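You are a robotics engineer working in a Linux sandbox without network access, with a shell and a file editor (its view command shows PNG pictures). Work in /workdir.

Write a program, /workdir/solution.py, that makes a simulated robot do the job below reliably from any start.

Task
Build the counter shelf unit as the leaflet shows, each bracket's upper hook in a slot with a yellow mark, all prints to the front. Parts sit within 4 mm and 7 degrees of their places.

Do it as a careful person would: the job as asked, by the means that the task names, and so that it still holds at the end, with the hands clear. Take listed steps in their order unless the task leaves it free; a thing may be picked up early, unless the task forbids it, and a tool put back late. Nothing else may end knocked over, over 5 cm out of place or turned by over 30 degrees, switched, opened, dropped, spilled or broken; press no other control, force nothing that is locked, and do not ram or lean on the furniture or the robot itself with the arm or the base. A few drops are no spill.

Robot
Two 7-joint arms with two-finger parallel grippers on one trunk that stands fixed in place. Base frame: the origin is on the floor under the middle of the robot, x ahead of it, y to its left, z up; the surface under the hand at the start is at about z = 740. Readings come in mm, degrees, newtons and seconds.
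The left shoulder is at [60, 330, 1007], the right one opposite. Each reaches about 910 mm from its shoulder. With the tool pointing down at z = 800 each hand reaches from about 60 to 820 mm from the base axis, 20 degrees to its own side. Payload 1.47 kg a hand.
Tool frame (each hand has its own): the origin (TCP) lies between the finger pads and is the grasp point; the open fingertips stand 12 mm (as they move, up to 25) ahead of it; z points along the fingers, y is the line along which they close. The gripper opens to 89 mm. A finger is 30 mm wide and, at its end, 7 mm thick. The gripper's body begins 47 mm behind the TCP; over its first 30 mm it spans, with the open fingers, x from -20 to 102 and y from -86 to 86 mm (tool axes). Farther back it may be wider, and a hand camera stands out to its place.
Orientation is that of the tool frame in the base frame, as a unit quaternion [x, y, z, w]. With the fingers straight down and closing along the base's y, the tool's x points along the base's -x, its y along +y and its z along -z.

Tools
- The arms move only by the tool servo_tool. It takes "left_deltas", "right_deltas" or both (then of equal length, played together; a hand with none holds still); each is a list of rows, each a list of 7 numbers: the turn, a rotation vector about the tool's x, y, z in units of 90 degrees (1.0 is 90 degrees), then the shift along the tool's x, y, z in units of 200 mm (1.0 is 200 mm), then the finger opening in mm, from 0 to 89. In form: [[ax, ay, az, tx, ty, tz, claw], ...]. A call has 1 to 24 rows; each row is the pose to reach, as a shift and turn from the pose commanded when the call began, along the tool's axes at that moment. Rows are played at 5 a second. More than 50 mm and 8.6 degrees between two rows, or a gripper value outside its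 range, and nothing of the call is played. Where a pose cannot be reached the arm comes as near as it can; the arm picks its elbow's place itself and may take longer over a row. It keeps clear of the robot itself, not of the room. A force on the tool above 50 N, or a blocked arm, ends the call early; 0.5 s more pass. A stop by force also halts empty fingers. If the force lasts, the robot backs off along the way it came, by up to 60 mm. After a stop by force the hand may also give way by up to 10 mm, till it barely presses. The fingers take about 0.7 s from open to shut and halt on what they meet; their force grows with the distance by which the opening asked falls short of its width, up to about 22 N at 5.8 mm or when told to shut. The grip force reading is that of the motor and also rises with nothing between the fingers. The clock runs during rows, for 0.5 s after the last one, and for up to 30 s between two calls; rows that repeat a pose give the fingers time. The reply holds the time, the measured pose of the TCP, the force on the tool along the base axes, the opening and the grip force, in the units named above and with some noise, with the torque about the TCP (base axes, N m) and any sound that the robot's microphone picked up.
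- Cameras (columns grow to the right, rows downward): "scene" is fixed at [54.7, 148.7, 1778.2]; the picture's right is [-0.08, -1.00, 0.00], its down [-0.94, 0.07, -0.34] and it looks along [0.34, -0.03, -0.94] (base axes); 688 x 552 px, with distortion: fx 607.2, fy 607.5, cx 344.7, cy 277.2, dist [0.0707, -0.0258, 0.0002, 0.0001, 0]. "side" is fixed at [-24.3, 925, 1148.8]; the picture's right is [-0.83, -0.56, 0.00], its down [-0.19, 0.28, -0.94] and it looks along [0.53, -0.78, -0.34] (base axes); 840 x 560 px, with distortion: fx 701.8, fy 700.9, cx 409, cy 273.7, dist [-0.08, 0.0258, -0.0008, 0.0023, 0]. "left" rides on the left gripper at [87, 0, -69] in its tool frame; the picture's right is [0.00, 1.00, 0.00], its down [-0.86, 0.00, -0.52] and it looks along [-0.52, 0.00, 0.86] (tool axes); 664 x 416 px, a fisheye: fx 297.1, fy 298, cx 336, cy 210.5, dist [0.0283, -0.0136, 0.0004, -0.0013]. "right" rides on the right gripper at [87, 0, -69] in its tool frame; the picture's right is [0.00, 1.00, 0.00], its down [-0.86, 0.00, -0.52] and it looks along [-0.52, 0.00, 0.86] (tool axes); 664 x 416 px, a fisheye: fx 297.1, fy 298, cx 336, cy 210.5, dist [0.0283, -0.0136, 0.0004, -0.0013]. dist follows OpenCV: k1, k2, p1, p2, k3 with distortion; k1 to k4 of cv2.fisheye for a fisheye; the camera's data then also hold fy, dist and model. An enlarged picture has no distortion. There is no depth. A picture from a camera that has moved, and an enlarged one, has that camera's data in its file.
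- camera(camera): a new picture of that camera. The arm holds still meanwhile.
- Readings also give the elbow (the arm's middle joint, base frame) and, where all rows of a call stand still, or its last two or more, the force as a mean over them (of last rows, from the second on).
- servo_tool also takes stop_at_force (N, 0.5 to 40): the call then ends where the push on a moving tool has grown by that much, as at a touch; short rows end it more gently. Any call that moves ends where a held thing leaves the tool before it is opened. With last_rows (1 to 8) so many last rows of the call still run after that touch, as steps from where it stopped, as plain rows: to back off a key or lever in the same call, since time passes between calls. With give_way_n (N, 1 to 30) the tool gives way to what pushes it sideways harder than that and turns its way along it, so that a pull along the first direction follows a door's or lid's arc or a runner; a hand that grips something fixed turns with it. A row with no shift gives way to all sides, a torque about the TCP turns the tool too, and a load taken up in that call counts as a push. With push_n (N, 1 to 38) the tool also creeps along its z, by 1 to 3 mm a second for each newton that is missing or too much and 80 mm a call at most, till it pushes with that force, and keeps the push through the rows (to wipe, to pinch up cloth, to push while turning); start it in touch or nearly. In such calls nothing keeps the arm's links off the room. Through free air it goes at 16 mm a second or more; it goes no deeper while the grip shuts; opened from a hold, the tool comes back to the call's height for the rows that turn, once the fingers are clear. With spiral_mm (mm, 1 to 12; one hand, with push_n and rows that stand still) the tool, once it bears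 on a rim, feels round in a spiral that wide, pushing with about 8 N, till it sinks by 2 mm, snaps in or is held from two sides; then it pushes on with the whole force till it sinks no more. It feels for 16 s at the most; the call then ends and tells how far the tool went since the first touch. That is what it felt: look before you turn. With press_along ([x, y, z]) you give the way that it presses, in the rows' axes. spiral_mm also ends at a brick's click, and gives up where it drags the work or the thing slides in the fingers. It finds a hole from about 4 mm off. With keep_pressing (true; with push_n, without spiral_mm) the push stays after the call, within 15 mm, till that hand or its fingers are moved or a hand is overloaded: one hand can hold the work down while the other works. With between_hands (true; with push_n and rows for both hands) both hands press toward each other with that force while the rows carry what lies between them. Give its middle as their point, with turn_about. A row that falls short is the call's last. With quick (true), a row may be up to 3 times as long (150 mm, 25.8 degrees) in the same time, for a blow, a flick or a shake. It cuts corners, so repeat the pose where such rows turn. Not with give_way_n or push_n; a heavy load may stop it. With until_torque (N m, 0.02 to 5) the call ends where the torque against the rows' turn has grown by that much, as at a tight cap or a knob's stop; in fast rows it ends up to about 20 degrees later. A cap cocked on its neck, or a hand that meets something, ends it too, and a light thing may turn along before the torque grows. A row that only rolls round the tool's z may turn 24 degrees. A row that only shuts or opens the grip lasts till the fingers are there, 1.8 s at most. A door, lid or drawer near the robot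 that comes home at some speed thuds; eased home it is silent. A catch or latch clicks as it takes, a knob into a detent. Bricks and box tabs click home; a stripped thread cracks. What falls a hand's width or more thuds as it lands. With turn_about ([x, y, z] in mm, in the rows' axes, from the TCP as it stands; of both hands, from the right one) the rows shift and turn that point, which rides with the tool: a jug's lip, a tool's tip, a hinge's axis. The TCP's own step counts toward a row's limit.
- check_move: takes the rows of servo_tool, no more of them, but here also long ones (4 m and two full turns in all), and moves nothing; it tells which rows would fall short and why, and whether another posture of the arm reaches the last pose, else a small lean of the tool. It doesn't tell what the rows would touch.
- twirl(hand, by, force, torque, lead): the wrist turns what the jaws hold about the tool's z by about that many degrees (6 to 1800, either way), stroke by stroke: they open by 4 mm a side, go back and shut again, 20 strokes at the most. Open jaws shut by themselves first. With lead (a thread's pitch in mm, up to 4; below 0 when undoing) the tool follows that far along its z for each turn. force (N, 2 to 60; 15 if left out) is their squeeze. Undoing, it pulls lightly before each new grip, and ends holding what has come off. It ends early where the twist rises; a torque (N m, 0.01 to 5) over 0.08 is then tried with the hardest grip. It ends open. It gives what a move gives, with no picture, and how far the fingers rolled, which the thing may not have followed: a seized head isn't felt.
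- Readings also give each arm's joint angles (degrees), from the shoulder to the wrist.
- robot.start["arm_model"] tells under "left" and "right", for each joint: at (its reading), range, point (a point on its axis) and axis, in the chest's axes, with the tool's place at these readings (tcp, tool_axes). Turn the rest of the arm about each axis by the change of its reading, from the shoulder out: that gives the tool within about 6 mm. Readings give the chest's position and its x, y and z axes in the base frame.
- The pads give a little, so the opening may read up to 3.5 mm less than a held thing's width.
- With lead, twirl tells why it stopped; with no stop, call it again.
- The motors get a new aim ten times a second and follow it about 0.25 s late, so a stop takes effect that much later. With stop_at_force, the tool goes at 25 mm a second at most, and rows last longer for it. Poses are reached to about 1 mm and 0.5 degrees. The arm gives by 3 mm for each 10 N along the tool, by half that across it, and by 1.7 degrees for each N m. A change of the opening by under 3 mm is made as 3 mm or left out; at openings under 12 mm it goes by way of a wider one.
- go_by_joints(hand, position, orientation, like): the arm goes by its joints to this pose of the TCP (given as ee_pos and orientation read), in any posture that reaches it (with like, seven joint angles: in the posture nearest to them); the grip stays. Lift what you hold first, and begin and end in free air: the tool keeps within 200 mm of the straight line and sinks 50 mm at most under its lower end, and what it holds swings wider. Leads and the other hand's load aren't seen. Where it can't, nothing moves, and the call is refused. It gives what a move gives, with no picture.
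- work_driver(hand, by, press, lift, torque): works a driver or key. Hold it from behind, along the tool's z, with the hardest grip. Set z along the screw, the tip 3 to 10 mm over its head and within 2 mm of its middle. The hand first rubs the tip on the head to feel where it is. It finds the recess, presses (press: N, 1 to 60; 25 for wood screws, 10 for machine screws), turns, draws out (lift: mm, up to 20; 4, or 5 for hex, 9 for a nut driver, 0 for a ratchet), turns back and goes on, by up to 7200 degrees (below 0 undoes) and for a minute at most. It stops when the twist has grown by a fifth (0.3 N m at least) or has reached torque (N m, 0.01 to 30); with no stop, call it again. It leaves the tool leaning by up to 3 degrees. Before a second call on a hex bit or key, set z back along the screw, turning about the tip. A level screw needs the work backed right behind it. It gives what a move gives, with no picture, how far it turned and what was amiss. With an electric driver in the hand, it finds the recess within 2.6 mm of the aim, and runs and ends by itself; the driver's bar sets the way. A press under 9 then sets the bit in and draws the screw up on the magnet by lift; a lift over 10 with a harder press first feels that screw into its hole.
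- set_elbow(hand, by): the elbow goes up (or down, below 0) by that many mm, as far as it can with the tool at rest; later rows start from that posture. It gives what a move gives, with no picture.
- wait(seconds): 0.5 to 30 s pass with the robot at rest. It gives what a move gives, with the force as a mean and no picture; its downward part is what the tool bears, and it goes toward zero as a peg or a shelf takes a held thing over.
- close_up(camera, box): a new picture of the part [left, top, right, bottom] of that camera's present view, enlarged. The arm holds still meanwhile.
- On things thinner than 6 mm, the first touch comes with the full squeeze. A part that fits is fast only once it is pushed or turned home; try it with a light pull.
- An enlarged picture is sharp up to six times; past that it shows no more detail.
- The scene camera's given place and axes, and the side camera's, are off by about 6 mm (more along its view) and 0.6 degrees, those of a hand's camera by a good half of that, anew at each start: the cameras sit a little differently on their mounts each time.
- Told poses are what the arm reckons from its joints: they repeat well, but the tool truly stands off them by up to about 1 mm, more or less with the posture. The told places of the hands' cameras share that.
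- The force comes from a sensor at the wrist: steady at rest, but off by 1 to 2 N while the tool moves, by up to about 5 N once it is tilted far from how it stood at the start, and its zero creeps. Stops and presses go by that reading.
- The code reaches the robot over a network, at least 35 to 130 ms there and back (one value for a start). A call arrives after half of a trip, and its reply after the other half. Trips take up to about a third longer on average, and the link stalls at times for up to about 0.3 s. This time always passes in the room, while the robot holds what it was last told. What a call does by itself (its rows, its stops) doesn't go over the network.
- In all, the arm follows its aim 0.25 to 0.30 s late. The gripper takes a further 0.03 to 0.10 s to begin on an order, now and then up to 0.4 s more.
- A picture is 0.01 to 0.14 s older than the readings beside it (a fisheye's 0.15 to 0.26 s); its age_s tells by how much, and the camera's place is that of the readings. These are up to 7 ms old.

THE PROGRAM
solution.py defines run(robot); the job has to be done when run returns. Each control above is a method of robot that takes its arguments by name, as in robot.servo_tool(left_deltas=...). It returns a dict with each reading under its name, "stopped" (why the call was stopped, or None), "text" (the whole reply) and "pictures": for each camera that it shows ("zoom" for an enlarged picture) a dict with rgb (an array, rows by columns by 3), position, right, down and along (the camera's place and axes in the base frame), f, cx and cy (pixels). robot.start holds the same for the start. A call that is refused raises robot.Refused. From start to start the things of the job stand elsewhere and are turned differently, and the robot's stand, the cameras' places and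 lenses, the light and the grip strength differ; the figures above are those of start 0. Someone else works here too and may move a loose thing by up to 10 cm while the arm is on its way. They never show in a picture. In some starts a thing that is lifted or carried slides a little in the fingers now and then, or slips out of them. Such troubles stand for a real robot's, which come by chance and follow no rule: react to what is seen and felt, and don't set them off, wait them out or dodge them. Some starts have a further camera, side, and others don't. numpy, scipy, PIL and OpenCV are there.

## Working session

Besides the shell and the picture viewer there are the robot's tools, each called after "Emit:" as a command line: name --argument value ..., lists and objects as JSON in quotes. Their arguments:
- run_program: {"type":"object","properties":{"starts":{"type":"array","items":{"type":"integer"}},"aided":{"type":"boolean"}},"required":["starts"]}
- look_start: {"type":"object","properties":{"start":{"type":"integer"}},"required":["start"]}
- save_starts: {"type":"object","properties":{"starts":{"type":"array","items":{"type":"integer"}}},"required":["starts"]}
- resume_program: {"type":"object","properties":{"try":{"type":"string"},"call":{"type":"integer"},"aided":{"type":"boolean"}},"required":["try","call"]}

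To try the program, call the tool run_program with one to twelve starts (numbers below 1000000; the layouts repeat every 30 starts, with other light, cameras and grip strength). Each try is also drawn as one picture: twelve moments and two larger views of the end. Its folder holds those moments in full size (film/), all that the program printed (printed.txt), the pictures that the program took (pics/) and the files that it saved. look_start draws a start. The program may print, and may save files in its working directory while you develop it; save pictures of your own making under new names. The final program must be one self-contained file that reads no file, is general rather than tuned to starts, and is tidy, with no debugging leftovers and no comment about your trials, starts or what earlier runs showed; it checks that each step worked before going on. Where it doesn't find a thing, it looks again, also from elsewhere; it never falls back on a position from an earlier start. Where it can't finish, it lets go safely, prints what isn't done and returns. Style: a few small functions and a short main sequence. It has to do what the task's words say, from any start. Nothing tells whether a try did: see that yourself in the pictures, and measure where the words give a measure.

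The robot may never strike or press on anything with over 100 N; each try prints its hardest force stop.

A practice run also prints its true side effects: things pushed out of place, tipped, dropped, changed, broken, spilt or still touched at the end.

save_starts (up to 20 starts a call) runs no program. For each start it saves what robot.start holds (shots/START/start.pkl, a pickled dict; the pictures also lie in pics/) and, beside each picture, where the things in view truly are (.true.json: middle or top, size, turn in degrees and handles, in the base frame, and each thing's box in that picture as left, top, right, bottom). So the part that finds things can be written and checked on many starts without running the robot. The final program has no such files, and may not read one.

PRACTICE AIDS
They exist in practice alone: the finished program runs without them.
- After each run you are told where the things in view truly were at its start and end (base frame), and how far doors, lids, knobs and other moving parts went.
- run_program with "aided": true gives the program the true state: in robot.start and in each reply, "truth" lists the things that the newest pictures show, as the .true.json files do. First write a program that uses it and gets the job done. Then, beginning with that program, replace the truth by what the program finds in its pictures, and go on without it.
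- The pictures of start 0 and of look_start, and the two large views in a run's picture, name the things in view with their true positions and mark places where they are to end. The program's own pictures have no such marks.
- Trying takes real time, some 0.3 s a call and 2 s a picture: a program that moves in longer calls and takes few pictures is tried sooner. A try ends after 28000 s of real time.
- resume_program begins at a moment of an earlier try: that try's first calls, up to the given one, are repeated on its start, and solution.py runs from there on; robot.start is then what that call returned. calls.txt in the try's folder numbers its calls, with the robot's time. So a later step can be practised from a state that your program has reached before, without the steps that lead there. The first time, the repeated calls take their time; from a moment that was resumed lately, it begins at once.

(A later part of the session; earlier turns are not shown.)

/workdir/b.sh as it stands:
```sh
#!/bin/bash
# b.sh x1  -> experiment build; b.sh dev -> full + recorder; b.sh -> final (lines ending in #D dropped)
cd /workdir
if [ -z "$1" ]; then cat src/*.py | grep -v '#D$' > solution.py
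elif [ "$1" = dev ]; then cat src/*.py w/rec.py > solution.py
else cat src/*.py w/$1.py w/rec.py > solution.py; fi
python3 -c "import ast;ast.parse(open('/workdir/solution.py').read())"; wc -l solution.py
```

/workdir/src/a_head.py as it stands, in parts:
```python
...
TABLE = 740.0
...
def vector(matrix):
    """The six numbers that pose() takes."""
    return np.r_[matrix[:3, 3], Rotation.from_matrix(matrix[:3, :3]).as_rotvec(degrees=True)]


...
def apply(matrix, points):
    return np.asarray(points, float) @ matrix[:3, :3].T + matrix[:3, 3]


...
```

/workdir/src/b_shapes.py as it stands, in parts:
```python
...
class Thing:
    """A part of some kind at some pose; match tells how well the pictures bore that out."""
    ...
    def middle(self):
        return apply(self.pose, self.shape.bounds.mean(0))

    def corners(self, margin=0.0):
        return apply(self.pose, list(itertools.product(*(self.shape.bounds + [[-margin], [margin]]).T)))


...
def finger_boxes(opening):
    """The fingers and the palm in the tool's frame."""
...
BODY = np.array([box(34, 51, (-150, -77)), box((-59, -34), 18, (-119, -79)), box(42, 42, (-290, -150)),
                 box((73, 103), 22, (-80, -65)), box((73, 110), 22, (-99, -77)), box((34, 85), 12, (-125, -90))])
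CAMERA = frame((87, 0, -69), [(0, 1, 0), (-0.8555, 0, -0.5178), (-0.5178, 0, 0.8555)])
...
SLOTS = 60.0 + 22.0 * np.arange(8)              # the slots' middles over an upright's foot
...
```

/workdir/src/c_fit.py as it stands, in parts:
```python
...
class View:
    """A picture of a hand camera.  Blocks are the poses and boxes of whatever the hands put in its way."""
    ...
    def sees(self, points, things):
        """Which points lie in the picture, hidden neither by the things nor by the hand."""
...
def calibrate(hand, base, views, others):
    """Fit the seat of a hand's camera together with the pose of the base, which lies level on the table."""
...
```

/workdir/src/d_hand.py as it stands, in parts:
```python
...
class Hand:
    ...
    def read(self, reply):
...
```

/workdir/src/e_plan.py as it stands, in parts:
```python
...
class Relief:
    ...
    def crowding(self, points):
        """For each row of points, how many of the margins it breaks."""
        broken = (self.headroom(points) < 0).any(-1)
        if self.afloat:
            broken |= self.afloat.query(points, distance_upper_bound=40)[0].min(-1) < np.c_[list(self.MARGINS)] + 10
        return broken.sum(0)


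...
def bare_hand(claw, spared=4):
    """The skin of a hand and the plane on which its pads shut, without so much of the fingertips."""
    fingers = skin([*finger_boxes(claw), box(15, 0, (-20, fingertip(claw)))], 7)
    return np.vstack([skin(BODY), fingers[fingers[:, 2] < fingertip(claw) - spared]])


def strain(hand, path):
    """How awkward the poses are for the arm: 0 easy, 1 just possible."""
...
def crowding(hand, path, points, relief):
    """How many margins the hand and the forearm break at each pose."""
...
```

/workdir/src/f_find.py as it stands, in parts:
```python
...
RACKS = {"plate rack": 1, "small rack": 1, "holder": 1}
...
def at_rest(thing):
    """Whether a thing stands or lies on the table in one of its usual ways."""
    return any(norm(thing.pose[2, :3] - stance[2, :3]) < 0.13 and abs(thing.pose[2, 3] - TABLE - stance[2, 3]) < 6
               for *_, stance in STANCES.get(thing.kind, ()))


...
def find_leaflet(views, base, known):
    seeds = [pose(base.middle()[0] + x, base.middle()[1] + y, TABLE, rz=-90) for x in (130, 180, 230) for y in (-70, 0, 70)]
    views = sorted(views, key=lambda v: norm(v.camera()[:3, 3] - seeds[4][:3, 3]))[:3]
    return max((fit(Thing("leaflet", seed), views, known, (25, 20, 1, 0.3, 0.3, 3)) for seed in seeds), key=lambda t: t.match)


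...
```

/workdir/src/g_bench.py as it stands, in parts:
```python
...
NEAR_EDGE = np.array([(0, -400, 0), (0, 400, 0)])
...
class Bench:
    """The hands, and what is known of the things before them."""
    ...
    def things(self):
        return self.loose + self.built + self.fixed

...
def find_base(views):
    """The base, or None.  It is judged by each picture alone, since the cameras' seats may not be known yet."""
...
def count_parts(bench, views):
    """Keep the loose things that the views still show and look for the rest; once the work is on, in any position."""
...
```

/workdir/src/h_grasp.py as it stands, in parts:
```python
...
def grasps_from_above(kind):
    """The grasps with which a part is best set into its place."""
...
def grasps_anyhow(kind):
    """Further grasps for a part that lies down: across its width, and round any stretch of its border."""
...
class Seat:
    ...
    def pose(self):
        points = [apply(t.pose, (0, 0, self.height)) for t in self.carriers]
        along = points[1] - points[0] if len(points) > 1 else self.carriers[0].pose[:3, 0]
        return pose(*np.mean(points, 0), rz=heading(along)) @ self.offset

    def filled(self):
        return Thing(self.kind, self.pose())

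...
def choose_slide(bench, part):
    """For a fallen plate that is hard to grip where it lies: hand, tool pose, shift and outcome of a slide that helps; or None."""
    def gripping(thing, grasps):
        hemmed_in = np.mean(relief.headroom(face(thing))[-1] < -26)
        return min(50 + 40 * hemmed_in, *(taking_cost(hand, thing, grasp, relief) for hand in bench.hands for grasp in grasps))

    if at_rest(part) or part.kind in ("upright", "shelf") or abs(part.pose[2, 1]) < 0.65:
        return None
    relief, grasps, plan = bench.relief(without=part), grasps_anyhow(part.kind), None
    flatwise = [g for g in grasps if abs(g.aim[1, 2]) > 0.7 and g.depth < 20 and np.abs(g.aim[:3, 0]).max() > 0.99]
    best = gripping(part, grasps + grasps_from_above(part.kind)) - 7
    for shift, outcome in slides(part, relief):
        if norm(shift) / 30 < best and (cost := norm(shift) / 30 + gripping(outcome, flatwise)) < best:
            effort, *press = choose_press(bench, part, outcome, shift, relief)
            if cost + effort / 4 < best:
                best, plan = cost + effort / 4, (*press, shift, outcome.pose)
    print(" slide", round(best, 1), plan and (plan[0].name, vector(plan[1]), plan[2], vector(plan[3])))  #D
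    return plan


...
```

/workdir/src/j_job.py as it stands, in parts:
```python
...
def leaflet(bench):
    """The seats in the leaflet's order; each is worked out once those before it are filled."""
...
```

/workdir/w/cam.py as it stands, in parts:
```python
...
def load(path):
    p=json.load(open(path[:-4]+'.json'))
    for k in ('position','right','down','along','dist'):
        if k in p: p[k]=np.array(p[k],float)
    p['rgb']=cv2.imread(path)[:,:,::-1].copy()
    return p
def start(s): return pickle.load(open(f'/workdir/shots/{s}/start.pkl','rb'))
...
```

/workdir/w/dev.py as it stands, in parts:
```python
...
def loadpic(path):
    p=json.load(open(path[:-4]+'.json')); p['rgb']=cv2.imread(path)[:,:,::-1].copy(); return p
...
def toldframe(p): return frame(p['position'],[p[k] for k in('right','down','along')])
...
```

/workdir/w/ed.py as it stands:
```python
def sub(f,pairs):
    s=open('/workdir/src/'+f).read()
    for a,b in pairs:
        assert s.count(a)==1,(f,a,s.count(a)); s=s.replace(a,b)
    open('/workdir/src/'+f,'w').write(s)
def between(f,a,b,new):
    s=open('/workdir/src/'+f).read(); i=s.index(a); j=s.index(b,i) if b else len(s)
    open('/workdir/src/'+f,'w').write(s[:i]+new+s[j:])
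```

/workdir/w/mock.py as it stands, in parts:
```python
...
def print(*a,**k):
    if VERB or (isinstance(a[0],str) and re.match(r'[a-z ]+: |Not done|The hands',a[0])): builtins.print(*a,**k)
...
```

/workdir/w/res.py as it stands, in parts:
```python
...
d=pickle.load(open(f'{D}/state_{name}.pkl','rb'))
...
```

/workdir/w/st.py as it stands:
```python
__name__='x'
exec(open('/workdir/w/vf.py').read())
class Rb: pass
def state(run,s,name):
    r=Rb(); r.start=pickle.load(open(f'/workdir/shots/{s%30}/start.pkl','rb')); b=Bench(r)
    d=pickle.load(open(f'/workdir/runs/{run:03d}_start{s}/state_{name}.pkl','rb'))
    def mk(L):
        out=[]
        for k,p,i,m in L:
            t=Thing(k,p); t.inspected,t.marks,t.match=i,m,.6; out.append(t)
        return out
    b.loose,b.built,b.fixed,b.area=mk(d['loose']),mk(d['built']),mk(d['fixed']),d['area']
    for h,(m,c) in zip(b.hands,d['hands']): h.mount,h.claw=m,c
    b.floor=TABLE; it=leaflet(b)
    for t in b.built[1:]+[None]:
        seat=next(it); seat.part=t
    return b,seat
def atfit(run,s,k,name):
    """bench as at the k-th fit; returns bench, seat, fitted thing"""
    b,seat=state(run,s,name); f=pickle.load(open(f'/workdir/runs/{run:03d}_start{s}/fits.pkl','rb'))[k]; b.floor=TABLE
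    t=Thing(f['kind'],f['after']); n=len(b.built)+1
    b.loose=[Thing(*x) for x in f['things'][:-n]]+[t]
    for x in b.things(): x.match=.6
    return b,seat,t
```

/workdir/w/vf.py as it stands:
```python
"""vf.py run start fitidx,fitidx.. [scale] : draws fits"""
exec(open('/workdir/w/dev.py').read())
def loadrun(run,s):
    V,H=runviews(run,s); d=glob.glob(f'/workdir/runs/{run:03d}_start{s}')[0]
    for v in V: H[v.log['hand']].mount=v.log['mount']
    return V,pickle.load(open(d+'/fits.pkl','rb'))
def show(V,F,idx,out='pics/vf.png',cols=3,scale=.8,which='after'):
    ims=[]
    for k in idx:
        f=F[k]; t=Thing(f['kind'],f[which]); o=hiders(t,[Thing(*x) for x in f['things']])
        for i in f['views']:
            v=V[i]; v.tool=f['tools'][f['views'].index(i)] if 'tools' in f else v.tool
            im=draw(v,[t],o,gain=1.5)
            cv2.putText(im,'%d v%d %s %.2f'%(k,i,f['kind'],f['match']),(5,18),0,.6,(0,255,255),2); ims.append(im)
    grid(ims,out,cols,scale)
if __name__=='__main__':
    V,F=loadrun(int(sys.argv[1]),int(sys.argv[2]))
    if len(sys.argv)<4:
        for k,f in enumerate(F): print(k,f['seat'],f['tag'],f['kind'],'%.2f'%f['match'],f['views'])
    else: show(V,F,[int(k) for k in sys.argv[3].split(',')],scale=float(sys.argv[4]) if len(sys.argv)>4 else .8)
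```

View /workdir/pics/a.png

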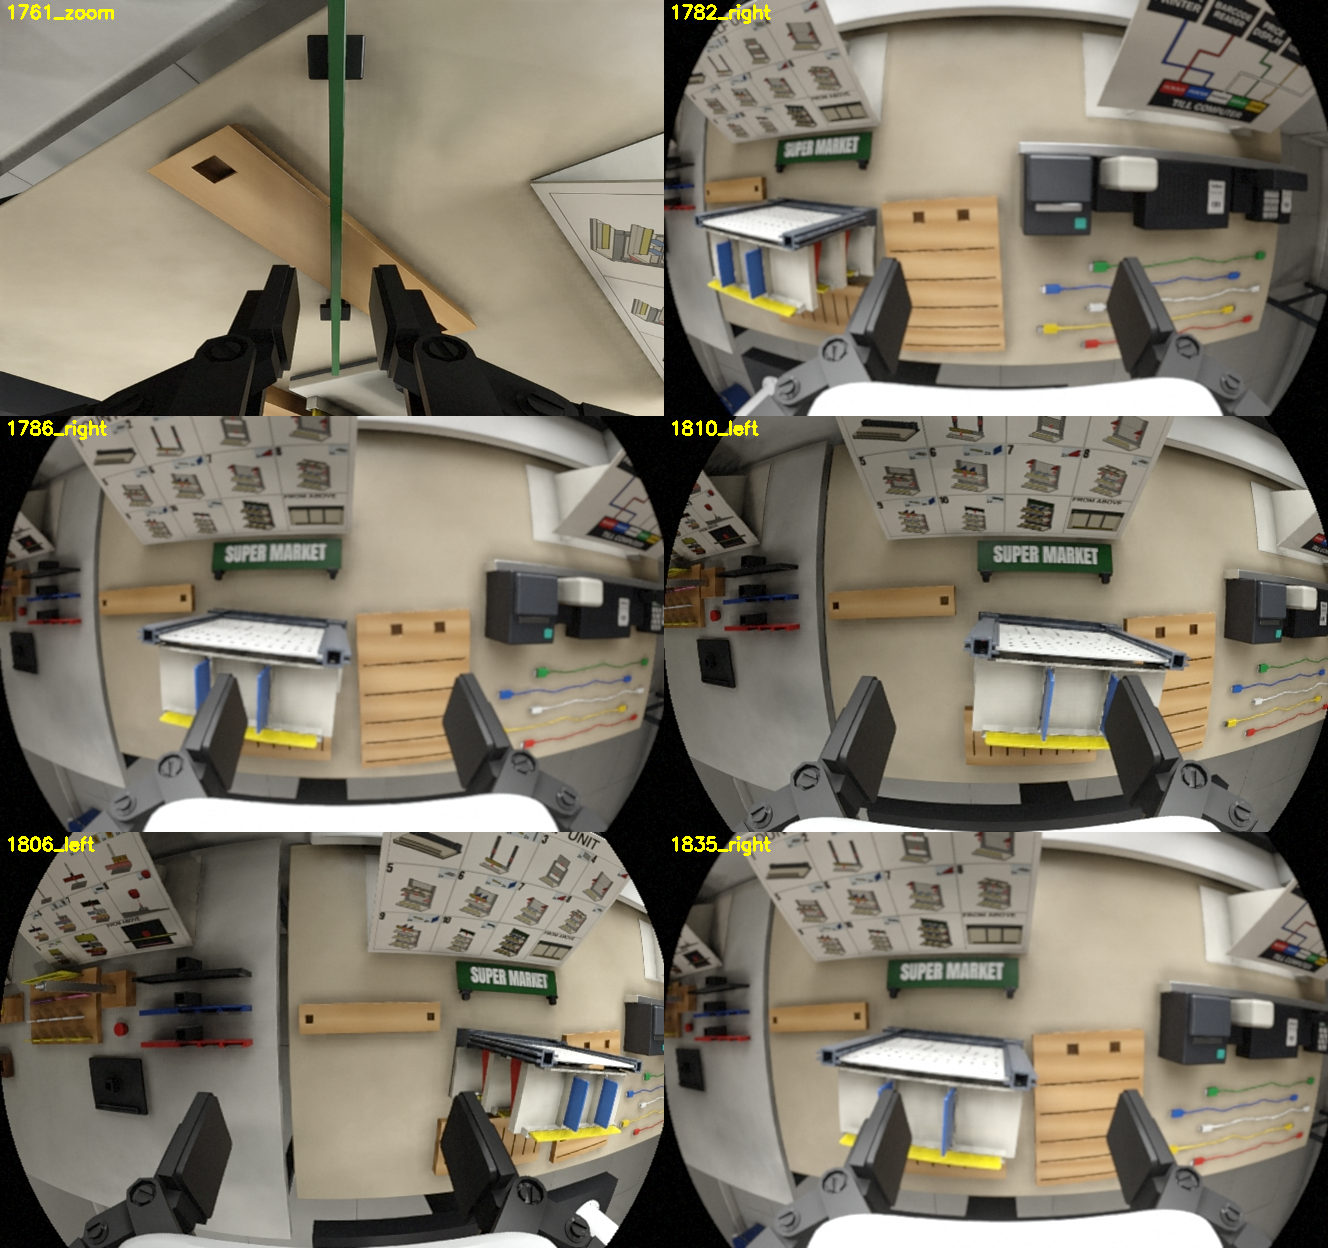

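```bash
cd /workdir; cat > w/mk284.py <<'EOF'
"""rebuild recorder files for a run of the final build (header stage)"""
exec(open('/workdir/w/st.py').read())
def note(*a): pass
D='/workdir/runs/045_start284'
files=[f for f in sorted(glob.glob(D+'/pics/*.png'),key=lambda f:int(f.split('/')[-1].split('_')[0])) if '/000_' not in f]
r=Rb(); r.start=pickle.load(open('/workdir/shots/14/start.pkl','rb')); b=Bench(r)
def view(f):
    p=loadpic(f); tool=toldframe(p)@inv(CAMERA); name='left' if f.endswith('left.png') else 'right' if f.endswith('right.png') else view.last
    return View(p,b.hands[name=='right'],tool,[(tool,finger_boxes(89)),(pose(z=-5000),BODY)])
print([f.split('/')[-1] for f in files[:22]])
V=[view(f) for f in files[:10]]
base=find_base(V); b.built=[base]; count_parts(b,V); b.fixed=[find_leaflet(V,base,b.things())]
for hand,fs in zip(b.hands,(files[10:14],files[14:18])):
    view.last=hand.name; t=Thing('base',base.pose); vs=[v for v in V if v.hand is hand and v.sees(t.corners(),[]).all()]+[view(f) for f in fs]
    calibrate(hand,t,vs,b.loose); base.pose=t.pose; print(hand.mount,vector(t.pose))
b.loose,b.area=[],NEAR_EDGE
count_parts(b,V); count_parts(b,V); b.fixed=[find_leaflet(V,base,b.built+b.loose)]
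st=lambda L:[(t.kind,t.pose,t.inspected,t.marks) for t in L]
def dump(name,call): pickle.dump(dict(call=call,start=dict(arm_model=r.start['arm_model'],pictures={h.name:{k:x for k,x in next(v for v in V if v.hand is h).picture.items() if k!='rgb'} for h in b.hands}),loose=st(b.loose),built=st(b.built),fixed=st(b.fixed),area=b.area,hands=[(h.mount,89.0) for h in b.hands]),open(D+f'/state_{name}.pkl','wb'))
dump('left_upright',90); b.outset=V,[Thing(t.kind,t.pose) for t in b.things()]
pickle.dump([dict(pic={k:x for k,x in v.picture.items() if k!='rgb'},hand=v.hand.name,tool=v.tool,blocks=v.blocks,mount=v.hand.mount,tag='',opening=89) for v in V],open(D+'/views.pkl','wb'))
W=[view(f) for f in files if 1778<=int(f.split('/')[-1].split('_')[0])<=1819]
base.pose=pose(543,66,TABLE,rz=-95)@pose(*-base.shape.bounds.mean(0)[:2],0)
b.loose=[t for t in b.loose if t.kind in RACKS]
for seat in leaflet(b):
    if seat.kind=='header': break
    seat.part=seat.filled(); seat.part.match=.6; seat.part.marks=np.isin(SLOTS,(104,192))*1.0; b.built.append(seat.part)
count_parts(b,W); dump('header',1754)
print(vector(b.loose[-1].pose),at_rest(b.loose[-1]),vector(b.fixed[0].pose))
EOF
OMP_NUM_THREADS=1 python3 w/mk284.py 2>&1 | cut -c1-700
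```

```text
['012_right.png', '017_right.png', '021_right.png', '026_right.png', '032_right.png', '039_left.png', '043_left.png', '048_left.png', '052_left.png', '057_left.png', '064_zoom.png', '069_zoom.png', '073_zoom.png', '078_zoom.png', '087_zoom.png', '092_zoom.png', '096_zoom.png', '101_zoom.png', '110_zoom.png', '114_zoom.png', '120_zoom.png', '123_zoom.png']
[('pla', 0.35, 463, -193, 748), ('sma', 0.56, 392, 90, 751), ('hol', 0.5, 640, 345, 750), ('she', 0.5, 469, 350, 756), ('she', 0.44, 360, 336, 756), ('pan', 0.52, 466, -197, 794), ('pan', 0.49, 519, -194, 795), ('fen', 0.5, 332, -204, 761), ('fen', 0.47, 371, -203, 761), ('fen', 0.42, 414, -200, 760), ('div', 0.45, 393, 200, 763), ('div', 0.33, 393, 135, 764), ('bra', 0.41, 381, 169, 764), ('hea', 0.45, 659, 384, 778), ('upr', 0.43, 679, -160, 855), ('upr', 0.48, 696, 93, 856), ('bas', 0.47, 540, 70, 762)] {'divider': 2, 'bracket': 3}
[-0.09  0.77  2.14 -0.26  0.08  0.26] [584.77  67.91 739.99  -0.     0.01 -92.01]
[-4.54  0.34 -7.82 -0.07 -0.09 -0.12] [585.8   64.94 739.75   0.01  -0.01 -92.27]
[('pla', 0.61, 461, -193, 748), ('sma', 0.66, 389, 90, 751), ('hol', 0.54, 637, 343, 749), ('she', 0.52, 467, 349, 756), ('she', 0.53, 357, 352, 756), ('pan', 0.58, 463, -194, 795), ('pan', 0.54, 518, -191, 795), ('fen', 0.51, 324, -200, 761), ('fen', 0.47, 368, -200, 761), ('fen', 0.46, 411, -195, 761), ('div', 0.51, 389, 76, 764), ('div', 0.53, 390, 138, 763), ('div', 0.5, 390, 200, 763), ('div', 0.46, 389, 14, 763), ('bra', 0.49, 378, 169, 764), ('bra', 0.47, 377, 105, 764), ('bra', 0.46, 376, 44, 764), ('bra', 0.46, 374, -18, 764), ('hea', 0.52, 656, 383, 776), ('upr', 0.53, 672, -156, 856), ('upr', 0.55, 693, 90, 855), ('bas', 0.47, 537, 67, 761), ('lea', 0.33, 836, 130, 871)] {}
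[('pla', 0.61, 461, -193, 748), ('sma', 0.66, 389, 90, 751), ('hol', 0.54, 637, 343, 749), ('she', 0.52, 467, 349, 756), ('she', 0.53, 357, 352, 756), ('pan', 0.58, 463, -194, 795), ('pan', 0.54, 518, -191, 795), ('fen', 0.51, 324, -200, 761), ('fen', 0.47, 368, -200, 761), ('fen', 0.46, 411, -195, 761), ('div', 0.51, 389, 76, 764), ('div', 0.53, 390, 138, 763), ('div', 0.5, 390, 200, 763), ('div', 0.46, 389, 14, 763), ('bra', 0.49, 378, 169, 764), ('bra', 0.47, 377, 105, 764), ('bra', 0.46, 376, 44, 764), ('bra', 0.46, 374, -18, 764), ('hea', 0.52, 656, 383, 776), ('upr', 0.53, 672, -156, 856), ('upr', 0.55, 693, 90, 855), ('bas', 0.47, 537, 67, 761), ('lea', 0.33, 836, 130, 871)] {}
   stray header header 0.32 0.34 [690.  71. 782.] [688.  66. 776.]
   stray header header 0.31 0.32 [712.  36. 827.] [716.  37. 819.]
   stray header header 0.31 0.29 [696.  23. 831.] [699.  27. 809.]
   stray header header 0.30 0.27 [683. 107. 856.] [684.  96. 833.]
   stray header header 0.30 0.26 [695. 105. 839.] [693. 109. 827.]
   stray header header 0.30 0.35 [689.  72. 788.] [693.  82. 789.]
   stray header header 0.30 0.60 [705.  64. 755.] [706.  66. 743.]
   stray header header 0.29 0.36 [713.  97. 821.] [703.  85. 796.]
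[('pla', 0.61, 461, -193, 748), ('sma', 0.66, 389, 90, 751), ('hol', 0.54, 637, 343, 749), ('hea', 0.59, 706, 66, 743), ('bas', 0.47, 543, 66, 762), ('upr', 0.6, 601, 166, 864), ('upr', 0.6, 583, -43, 864), ('fen', 0.6, 487, 71, 778), ('pan', 0.6, 592, 62, 832), ('pan', 0.6, 592, 62, 928), ('bra', 0.6, 552, 171, 837), ('bra', 0.6, 534, -39, 837), ('she', 0.6, 534, 67, 863), ('fen', 0.6, 494, 70, 878), ('div', 0.6, 540, 101, 884), ('div', 0.6, 534, 32, 884), ('bra', 0.6, 552, 171, 925), ('bra', 0.6, 534, -39, 925), ('she', 0.6, 534, 67, 951), ('fen', 0.6, 494, 70, 966), ('div', 0.6, 540, 101, 972), ('div', 0.6, 534, 32, 972), ('lea', 0.42, 830, 140, 871)] {}
[670.04  66.   745.44 -72.19  72.67 -67.67] False [746.61 139.94 739.05  -0.13   0.11 -90.23]
```

```bash
cd /workdir; cat > /tmp/g284.py <<'EOF'
exec(open('/workdir/w/st.py').read())
import time
b,seat=state(45,284,'header'); part=b.loose[-1]
part.pose=pose(669,66,TABLE+10)@pose(rz=-91)@pose(rx=-98.3)@pose(z=0); part.pose=pose(*(np.array([706,66,0])-part.middle())*[1,1,0])@part.pose
part.pose=pose(z=TABLE-apply(part.pose,part.shape.edges[:,0])[:,2].min())@part.pose
print(part.middle(),part.pose,at_rest(part))
relief=b.relief(without=part)
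G=grasps_anyhow('header')+grasps_from_above('header'); print(len(G))
rows=[]
for hand in b.hands:
    for g in G:
        tool=part.pose@g.aim
        if tool[2,2]>-.1: continue
        way=[tool,tool@pose(z=-30),tool@pose(z=-70),pose(z=70)@tool]
        rows.append((strain(hand,way).max(),crowding(hand,way,bare_hand(g.claw),relief).max(),relief.crowding(apply(tool,bare_hand(g.claw))[None])[0],hand.name,g,tool))
print(len(rows), collections.Counter((r[0]<1.08,int(r[1]),int(r[2])) for r in rows))
for r in sorted([r for r in rows if r[2]<4],key=lambda r:r[0])[:12]: print('%.2f'%r[0],r[1:4],r[4].width,r[5][:3,3],r[5][:3,2],r[5][:3,1])
t=time.process_time(); print(choose_slide(b,part),time.process_time()-t)
EOF
OMP_NUM_THREADS=1 python3 /tmp/g284.py 2>&1 | cut -c1-400
```

```text
[706.    66.   747.18] [[ -0.02  -0.14   0.99 670.38]
 [ -1.     0.    -0.02  66.62]
 [  0.    -0.99  -0.14 752.37]
 [  0.     0.     0.     1.  ]] False
1362
1028 Counter({(np.False_, 4, 4): 829, (np.True_, 4, 4): 199})
 slide 7.7 ('right', array([ 704.35,  -28.76,  780.63, -112.37,  114.34,   24.91]), array([-25. , -43.3,   0. ]), array([645.01,  23.33, 741.5 , -68.81,  70.02, -70.02]))
(<x.Hand object at 0x7f6f43942ad0>, array([[ -0.02,  -1.  ,   0.01, 704.35],
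       [ -0.91,   0.02,   0.42, -28.76],
       [ -0.42,   0.  ,  -0.91, 780.63],
       [  0.  ,   0.  ,   0.  ,   1.  ]]), array([-25. , -43.3,   0. ]), array([[ -0.02,  -0.  ,   1.  , 645.01],
       [ -1.  ,   0.  ,  -0.02,  23.33],
       [ -0.  ,  -1.  ,  -0.  , 741.5 ],
       [  0.  ,   0.  ,   0.  ,   1.  ]])) 30.024433141
```

```bash
cd /workdir; cat > /tmp/e3.py <<'EOF'
exec(open('/workdir/w/ed.py').read())
sub('h_grasp.py', [
('''    if at_rest(part) or part.kind in ("upright", "shelf") or abs(part.pose[2, 1]) < 0.65:''','''    if part.kind in ("upright", "shelf") or abs(part.pose[2, 1]) < 0.65:'''),
])
EOF
python3 /tmp/e3.py; cat > /tmp/h1.py <<'EOF'
exec(open('/workdir/w/st.py').read())
import time
for r,s in ((40,240),(42,253),(42,258),(42,261),(43,270),(44,283)):
    b,seat=state(r,s,'header'); part=[t for t in b.loose if t.kind=='header'][0]
    t=time.process_time(); print(r,s,part.middle().round(),part.pose[2,:].round(2),at_rest(part),end=' '); choose_slide(b,part)
b,seat=state(45,284,'header'); part=b.loose[-1]
for tilt in (0,3,6,8.3):
  for dx in (-4,4):
    part.pose=pose(669,66,TABLE+10)@pose(rz=-91)@pose(rx=-90-tilt); part.pose=pose(*(np.array([706+dx,66,748])-part.middle()))@part.pose
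    print(tilt,dx,at_rest(part),end=' '); choose_slide(b,part)
EOF
OMP_NUM_THREADS=1 python3 /tmp/h1.py 2>&1 | cut -c1-300
```

```text
Traceback (most recent call last):
  File "/tmp/h1.py", line 4, in <module>
    b,seat=state(r,s,'header'); part=[t for t in b.loose if t.kind=='header'][0]
           ~~~~~^^^^^^^^^^^^^^
  File "<string>", line 6, in state
FileNotFoundError: [Errno 2] No such file or directory: '/workdir/runs/040_start240/state_header.pkl'
```

```bash
cd /workdir; ls runs/04[0234]_start*/state_header.pkl | tr '\n' ' ' | sed 's/runs\///g; s/\/state_header.pkl//g'; sed -i 's/((40,240),/((44,273),/' /tmp/h1.py; OMP_NUM_THREADS=1 python3 /tmp/h1.py 2>&1 | cut -c1-300
```

```text
040_start241 040_start242 040_start243 040_start244 040_start245 040_start246 040_start247 040_start248 040_start249 040_start250 042_start251 042_start252 042_start253 042_start254 042_start255 042_start256 042_start257 042_start258 042_start259 042_start260 042_start261 043_start262 043_start263 043_start264 043_start265 043_start266 043_start267 043_start269 043_start270 043_start271 043_start272 044_start273 044_start274 044_start275 044_start276 044_start277 044_start278 044_start279 044_start280 044_start281 044_start282 044_start283 44 273 [713. 414. 779.] [  0.01  -0.01   1.   742.58] True 42 253 [570. 465. 758.] [ -0.09   0.98  -0.16 764.26] False  slide -4.2 None
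42 258 [664. 462. 756.] [  0.07  -1.     0.02 755.42] True  slide -6.6 None
42 261 [594. 299. 758.] [ -0.09   0.99  -0.12 762.67] False  slide -5.7 None
43 270 [638. 382. 745.] [  0.     1.    -0.04 746.33] True  slide -5.4 None
44 283 [567. 451. 757.] [  0.06  -0.99  -0.1  760.05] False  slide -5.3 None
0 -4 True  slide 7.6 ('left', array([ 702.  ,   66.  ,  777.5 ,  126.16, -128.39,   -0.  ]), array([-35.  , -60.62,   0.  ]), array([631.01,   6.01, 741.5 , -68.81,  70.02, -70.02]))
0 4 True  slide 7.8 ('left', array([ 710.  ,   66.  ,  777.5 ,  126.16, -128.39,   -0.  ]), array([-30.  , -51.96,   0.  ]), array([644.01,  14.67, 741.5 , -68.81,  70.02, -70.02]))
3 -4 True  slide 7.6 ('left', array([ 702.  ,   66.  ,  777.5 ,  126.16, -128.39,   -0.  ]), array([-35.  , -60.62,   0.  ]), array([631.01,   6.01, 741.5 , -68.81,  70.02, -70.02]))
3 4 True  slide 7.8 ('left', array([ 710.  ,   66.  ,  777.5 ,  126.16, -128.39,   -0.  ]), array([-30.  , -51.96,   0.  ]), array([644.01,  14.67, 741.5 , -68.81,  70.02, -70.02]))
6 -4 True  slide 7.6 ('left', array([ 702.  ,   66.  ,  777.5 ,  126.16, -128.39,   -0.  ]), array([-35.  , -60.62,   0.  ]), array([631.01,   6.01, 741.5 , -68.81,  70.02, -70.02]))
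6 4 True  slide 7.8 ('left', array([ 710.  ,   66.  ,  777.5 ,  126.16, -128.39,   -0.  ]), array([-30.  , -51.96,   0.  ]), array([644.01,  14.67, 741.5 , -68.81,  70.02, -70.02]))
8.3 -4 False  slide 7.6 ('left', array([ 702.  ,   66.  ,  777.5 ,  126.16, -128.39,   -0.  ]), array([-35.  , -60.62,   0.  ]), array([631.01,   6.01, 741.5 , -68.81,  70.02, -70.02]))
8.3 4 False  slide 7.8 ('left', array([ 710.  ,   66.  ,  777.5 ,  126.16, -128.39,   -0.  ]), array([-30.  , -51.96,   0.  ]), array([644.01,  14.67, 741.5 , -68.81,  70.02, -70.02]))
```

```bash
cd /workdir; python3 - <<'EOF'
import pickle
f='/workdir/runs/045_start284/state_header.pkl'; d=pickle.load(open(f,'rb')); d['call']=1753; pickle.dump(d,open(f,'wb'))
EOF
python3 w/res.py 45 284 header - -
```

```text
resume 045_start284 call 1753
```

Emit:
resume_program --try "045_start284" --call 1753

```text
start 284: the program ran to its end; ended at 3253 s after 351 calls; force stops 0; side effects: none; picture: runs/046_start284/film.png
truly, at the start (base frame, mm): shelf base middle [537.0, 68.0, 761.0], turned -92.0 degrees; slotted upright middle [670.0, -155.0, 856.0], turned 73.0 degrees; back panel middle [463.0, -193.0, 794.0], turned -87.0 degrees; slotted upright middle [692.0, 89.0, 856.0], turned -11.0 degrees; back panel middle [518.0, -190.0, 794.0], turned -87.0 degrees; shelf bracket middle [376.0, 167.0, 765.0], turned -91.0 degrees; shelf divider middle [389.0, 198.0, 764.0], turned -1.0 degrees; shelf bracket middle [375.0, 105.0, 765.0], turned -91.0 degrees; shelf divider middle [388.0, 136.0, 764.0], turned -1.0 degrees; metal shelf middle [356.0, 350.0, 757.0], turned -91.0 degrees; price fence middle [368.0, -199.0, 761.0], turned -87.0 degrees; shelf bracket middle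 [374.0, 43.0, 765.0], turned -91.0 degrees; shelf divider middle [388.0, 74.0, 764.0], turned -1.0 degrees; shelf bracket middle [373.0, -19.0, 765.0], turned -91.0 degrees; shelf divider middle [387.0, 12.0, 764.0], turned -1.0 degrees; metal shelf middle [467.0, 347.0, 757.0], turned -90.0 degrees
truly, at the end (base frame, mm): shelf base middle [543.0, 66.0, 761.0], turned -95.0 degrees; slotted upright middle [580.0, -43.0, 864.0], turned -95.0 degrees; back panel middle [588.0, 60.0, 928.0], turned -95.0 degrees; slotted upright middle [599.0, 166.0, 864.0], turned -95.0 degrees; back panel middle [590.0, 60.0, 831.0], turned -96.0 degrees; shelf bracket middle [550.0, 170.0, 836.0], turned -95.0 degrees; shelf divider middle [537.0, 99.0, 883.0], turned -5.0 degrees; shelf bracket middle [531.0, -39.0, 836.0], turned -95.0 degrees; shelf divider middle [531.0, 31.0, 883.0], turned -5.0 degrees; metal shelf middle [532.0, 65.0, 862.0], turned -95.0 degrees; price fence middle [486.0, 71.0, 778.0], turned -95.0 degrees; shelf bracket middle [530.0, -38.0, 924.0], turned -95.0 degrees; shelf divider middle [529.0, 32.0, 971.0], turned 175.0 degrees; shelf bracket middle [549.0, 171.0, 924.0], turned -95.0 degrees; shelf divider middle [536.0, 101.0, 971.0], turned 175.0 degrees; metal shelf middle [530.0, 66.0, 950.0], turned -95.0 degrees
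```

```bash
cd /workdir; grep -v "stop:" runs/046_start284/log.txt | cut -c1-210 | head -120
```

```text
== header call 1753 t 0 cpu 2
 slide 7.7 ('right', array([ 705.15,  -29.08,  776.42, -112.93,  113.88,   25.04]), array([-25. , -43.3,   0. ]), array([644.94,  22.69, 741.5 , -69.05,  69.64, -69.64]))
  slid [-24.25 -41.82   1.28] [-0.2  1.3  3.2]
  inspect header [(0.59, 0.3), (0.39, 0.0), (0.27, 0.0), (0.28, 0.3)]
  inspect header [(0.59, 0.0), (0.59, 0.3), (0.28, 0.3), (0.27, 0.0)]
  fit  header 0.59 [-0.   -0.01  0.01 -0.03  0.   -0.  ] v [0, 1, 2]
 slide 5.7 ('right', array([ 680.77,  -15.6 ,  780.23, -114.23, -112.77,  -25.32]), array([-9.66, -2.59,  0.  ]), array([635.62,  21.04, 741.5 , -68.94,  69.82, -69.82]))
   short left [-39. -34.   2.  -3.   1.  28.] [17.5, -21.5, -51.2, 95.3, -13.8, 92.1, -22.4]
  slid [-7.77 -1.5  -2.63] [-0.1  0.4  4.4]
  inspect header [(0.59, 0.3), (0.59, 0.0), (0.28, 0.0), (0.28, 0.3)]
  inspect header [(0.6, 0.0), (0.6, 0.3), (0.28, 0.3), (0.19, 0.0)]
  fit  header 0.60 [ 0.    0.01 -0.02  0.06 -0.01  0.01] v [3, 4, 5]
 slide 7.1 ('left', array([ 670.31,   -7.49,  776.35,  128.08, -126.47,   -0.  ]), array([9.66, 2.59, 0.  ]), array([643.62,  22.64, 741.5 , -69.62,  68.75, -68.75]))
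  slid [ 9.89  2.19 -2.15] [-2.3 -0.2  5.2]
  inspect header [(0.37, 0.3), (0.36, 0.0), (0.26, 0.0), (0.26, 0.3)]
  inspect header [(0.54, 0.0), (0.55, 0.3), (0.26, 0.3), (0.26, 0.0)]
  fit  header 0.54 [-0.   -0.02  0.02 -0.05  0.01 -0.01] v [6, 7, 8]
header: no header is within reach
[('pla', 0.6, 461, -193, 748), ('sma', 0.6, 389, 90, 751), ('hol', 0.6, 637, 343, 749), ('hea', 0.6, 678, 24, 746), ('bas', 0.6, 543, 66, 762), ('upr', 0.6, 601, 166, 864), ('upr', 0.6, 583, -43, 864), ('fen', 
  inspect header [(0.56, 0.3), (0.56, 0.0), (0.28, 0.0), (0.27, 0.3)]
  inspect header [(0.56, 0.0), (0.56, 0.3), (0.28, 0.3), (0.28, 0.0)]
  fit  header 0.56 [-0.   -0.01  0.   -0.01  0.    0.  ] v [19, 20, 21]
 slide 7.4 ('right', array([ 679.2 ,  -71.05,  779.29, -112.78, -114.  ,  -25.  ]), array([-10.  , -17.32,   0.  ]), array([632.18,   6.  , 741.5 , -69.58,  68.81, -68.81]))
   short right [-1.  4. -3. -0.  0.  0.] [36.2, 47.6, -30.9, 77.4, 53.4, 64.1, -101.6]
  slid [ -8.7  -17.05  -1.69] [-0.3  0.9  3.3]
  inspect header [(0.62, 0.3), (0.62, 0.0), (0.26, 0.0), (0.22, 0.3)]
  inspect header [(0.62, 0.0), (0.62, 0.3), (0.26, 0.3), (0.26, 0.0)]
  fit  header 0.62 [-0.03 -0.17  0.01 -0.25  0.01 -0.01] v [22, 23, 24]
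 slide 7.0 ('right', array([669.49, -77.73, 776.45, 180.  ,   0.45,   0.  ]), array([ -0., -10.,   0.]), array([633.08,  -3.91, 741.5 , -69.42,  69.07, -69.07]))
  slid [ 1.21 -9.47 -1.05] [-0.7  1.6  4.7]
  inspect header [(0.61, 0.3), (0.61, 0.0), (0.26, 0.0), (0.26, 0.3)]
  inspect header [(0.61, 0.0), (0.61, 0.3), (0.26, 0.3), (0.26, 0.0)]
  fit  header 0.61 [ 0.   -0.17 -0.   -0.19 -0.   -0.  ] v [25, 26, 27]
 slide 6.6 ('right', array([ 668.81,  -43.16,  780.46, -113.56,  113.35,   25.17]), array([ -0., -10.,   0.]), array([632.74, -14.45, 741.5 , -69.33,  69.2 , -69.2 ]))
  unwind left [105.9, 5.0, -150.2, 87.0, 2.5, 91.8, -4.5] [ 15.  -7. -52.  87.  -6.  92.   2.]
  slid [ 1.59 -9.84 -2.86] [-0.4  1.1  4.2]
  inspect header [(0.62, 0.3), (0.62, 0.0), (0.27, 0.0), (0.26, 0.3)]
  inspect header [(0.6, 0.0), (0.61, 0.3), (0.27, 0.3), (0.27, 0.0)]
  fit  header 0.62 [ 0.   -0.14 -0.01 -0.14 -0.    0.01] v [28, 29, 30]
 plan right 19.8 [108.   -14.99  36.   -90.    -0.    -0.  ] 84 0.0
  fit  header 0.61 [ 2.26  0.77 -0.16  0.42  0.26  0.1 ] v [31, 32]
  fit  header 0.67 [-0.19  0.15  0.16 -0.03  0.06 -0.02] v [33]
  gripped 74.5 [-0.5  0.1  8.7] [ 0.14  0.    2.05 -0.   -0.08 -0.  ]
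  inspect header [(0.68, 0.3)]
  fit shown header 0.68 [-0.06 -0.4  -0.53 -1.36 -1.07 -0.99] v [34, 35]
  fit  header 0.69 [ 0.01  0.15 -0.13  0.01 -0.16 -0.11] v [36, 37]
  fit  header 0.67 [-0.26  0.07 -0.06 -0.21 -0.01  0.09] v [38]
  gripped 4.2 [-3.3 -0.2  0.7] [-0.71  0.    0.33  0.    0.37  0.  ]
  fit  upright 0.78 [ 0.04  0.16 -0.29  0.69 -0.23 -0.55] v [39, 40]
  fit  upright 0.70 [ 0.1  -0.57 -0.02  0.67 -0.05 -0.25] v [41, 42]
  fit ref upright 0.57 [ 2.14  1.42 -0.34 -0.    0.01 -0.  ] v [43]
  fit ref upright 0.59 [ 1.67  0.02 -0.64  0.    0.01 -0.  ] v [43]
  fit held header 0.59 [ 0.51  0.    0.95  0.    0.51 -0.  ] v [43]
   at [-0.08  0.27 15.6 ]
  fit ref upright 0.55 [ 1.56  1.39  0.07 -0.    0.    0.  ] v [44]
  fit ref upright 0.60 [ 1.23  0.5  -0.16 -0.    0.01 -0.  ] v [44]
  fit held header 0.63 [ 0.05  0.   -0.13  0.   -0.01 -0.  ] v [44]
  felt [ 0.  0. -4.  0.] at [0.3  0.81 1.  ] [-1.8 -0.3  0.4]
  fit ref upright 0.54 [ 1.56  1.39  0.16 -0.    0.    0.  ] v [45]
  fit ref upright 0.59 [ 0.78  0.18 -0.06 -0.    0.01 -0.  ] v [45]
  fit held header 0.61 [ 0.08  0.    0.26  0.    0.05 -0.  ] v [45]
  fit seated header 0.69 [ 0.11  0.11  0.91  0.36 -0.04 -0.05] v [46, 47]
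calls 2104 sim 3253.1 real 827 cpu 365
```

```bash
cd /workdir && ls && cat b.sh && diff -r src old/src_045
```

```text
b.sh
old
pics
runs
shots
solution.py
src
src_022
start0
w
#!/bin/bash
# b.sh x1  -> experiment build; b.sh dev -> full + recorder; b.sh -> final (lines ending in #D dropped)
cd /workdir
if [ -z "$1" ]; then cat src/*.py | grep -v '#D$' > solution.py
elif [ "$1" = dev ]; then cat src/*.py w/rec.py > solution.py
else cat src/*.py w/$1.py w/rec.py > solution.py; fi
python3 -c "import ast;ast.parse(open('/workdir/solution.py').read())"; wc -l solution.py
diff -r src/h_grasp.py old/src_045/h_grasp.py
279c279
<     if part.kind in ("upright", "shelf") or abs(part.pose[2, 1]) < 0.65:
---
>     if at_rest(part) or part.kind in ("upright", "shelf") or abs(part.pose[2, 1]) < 0.65:
```

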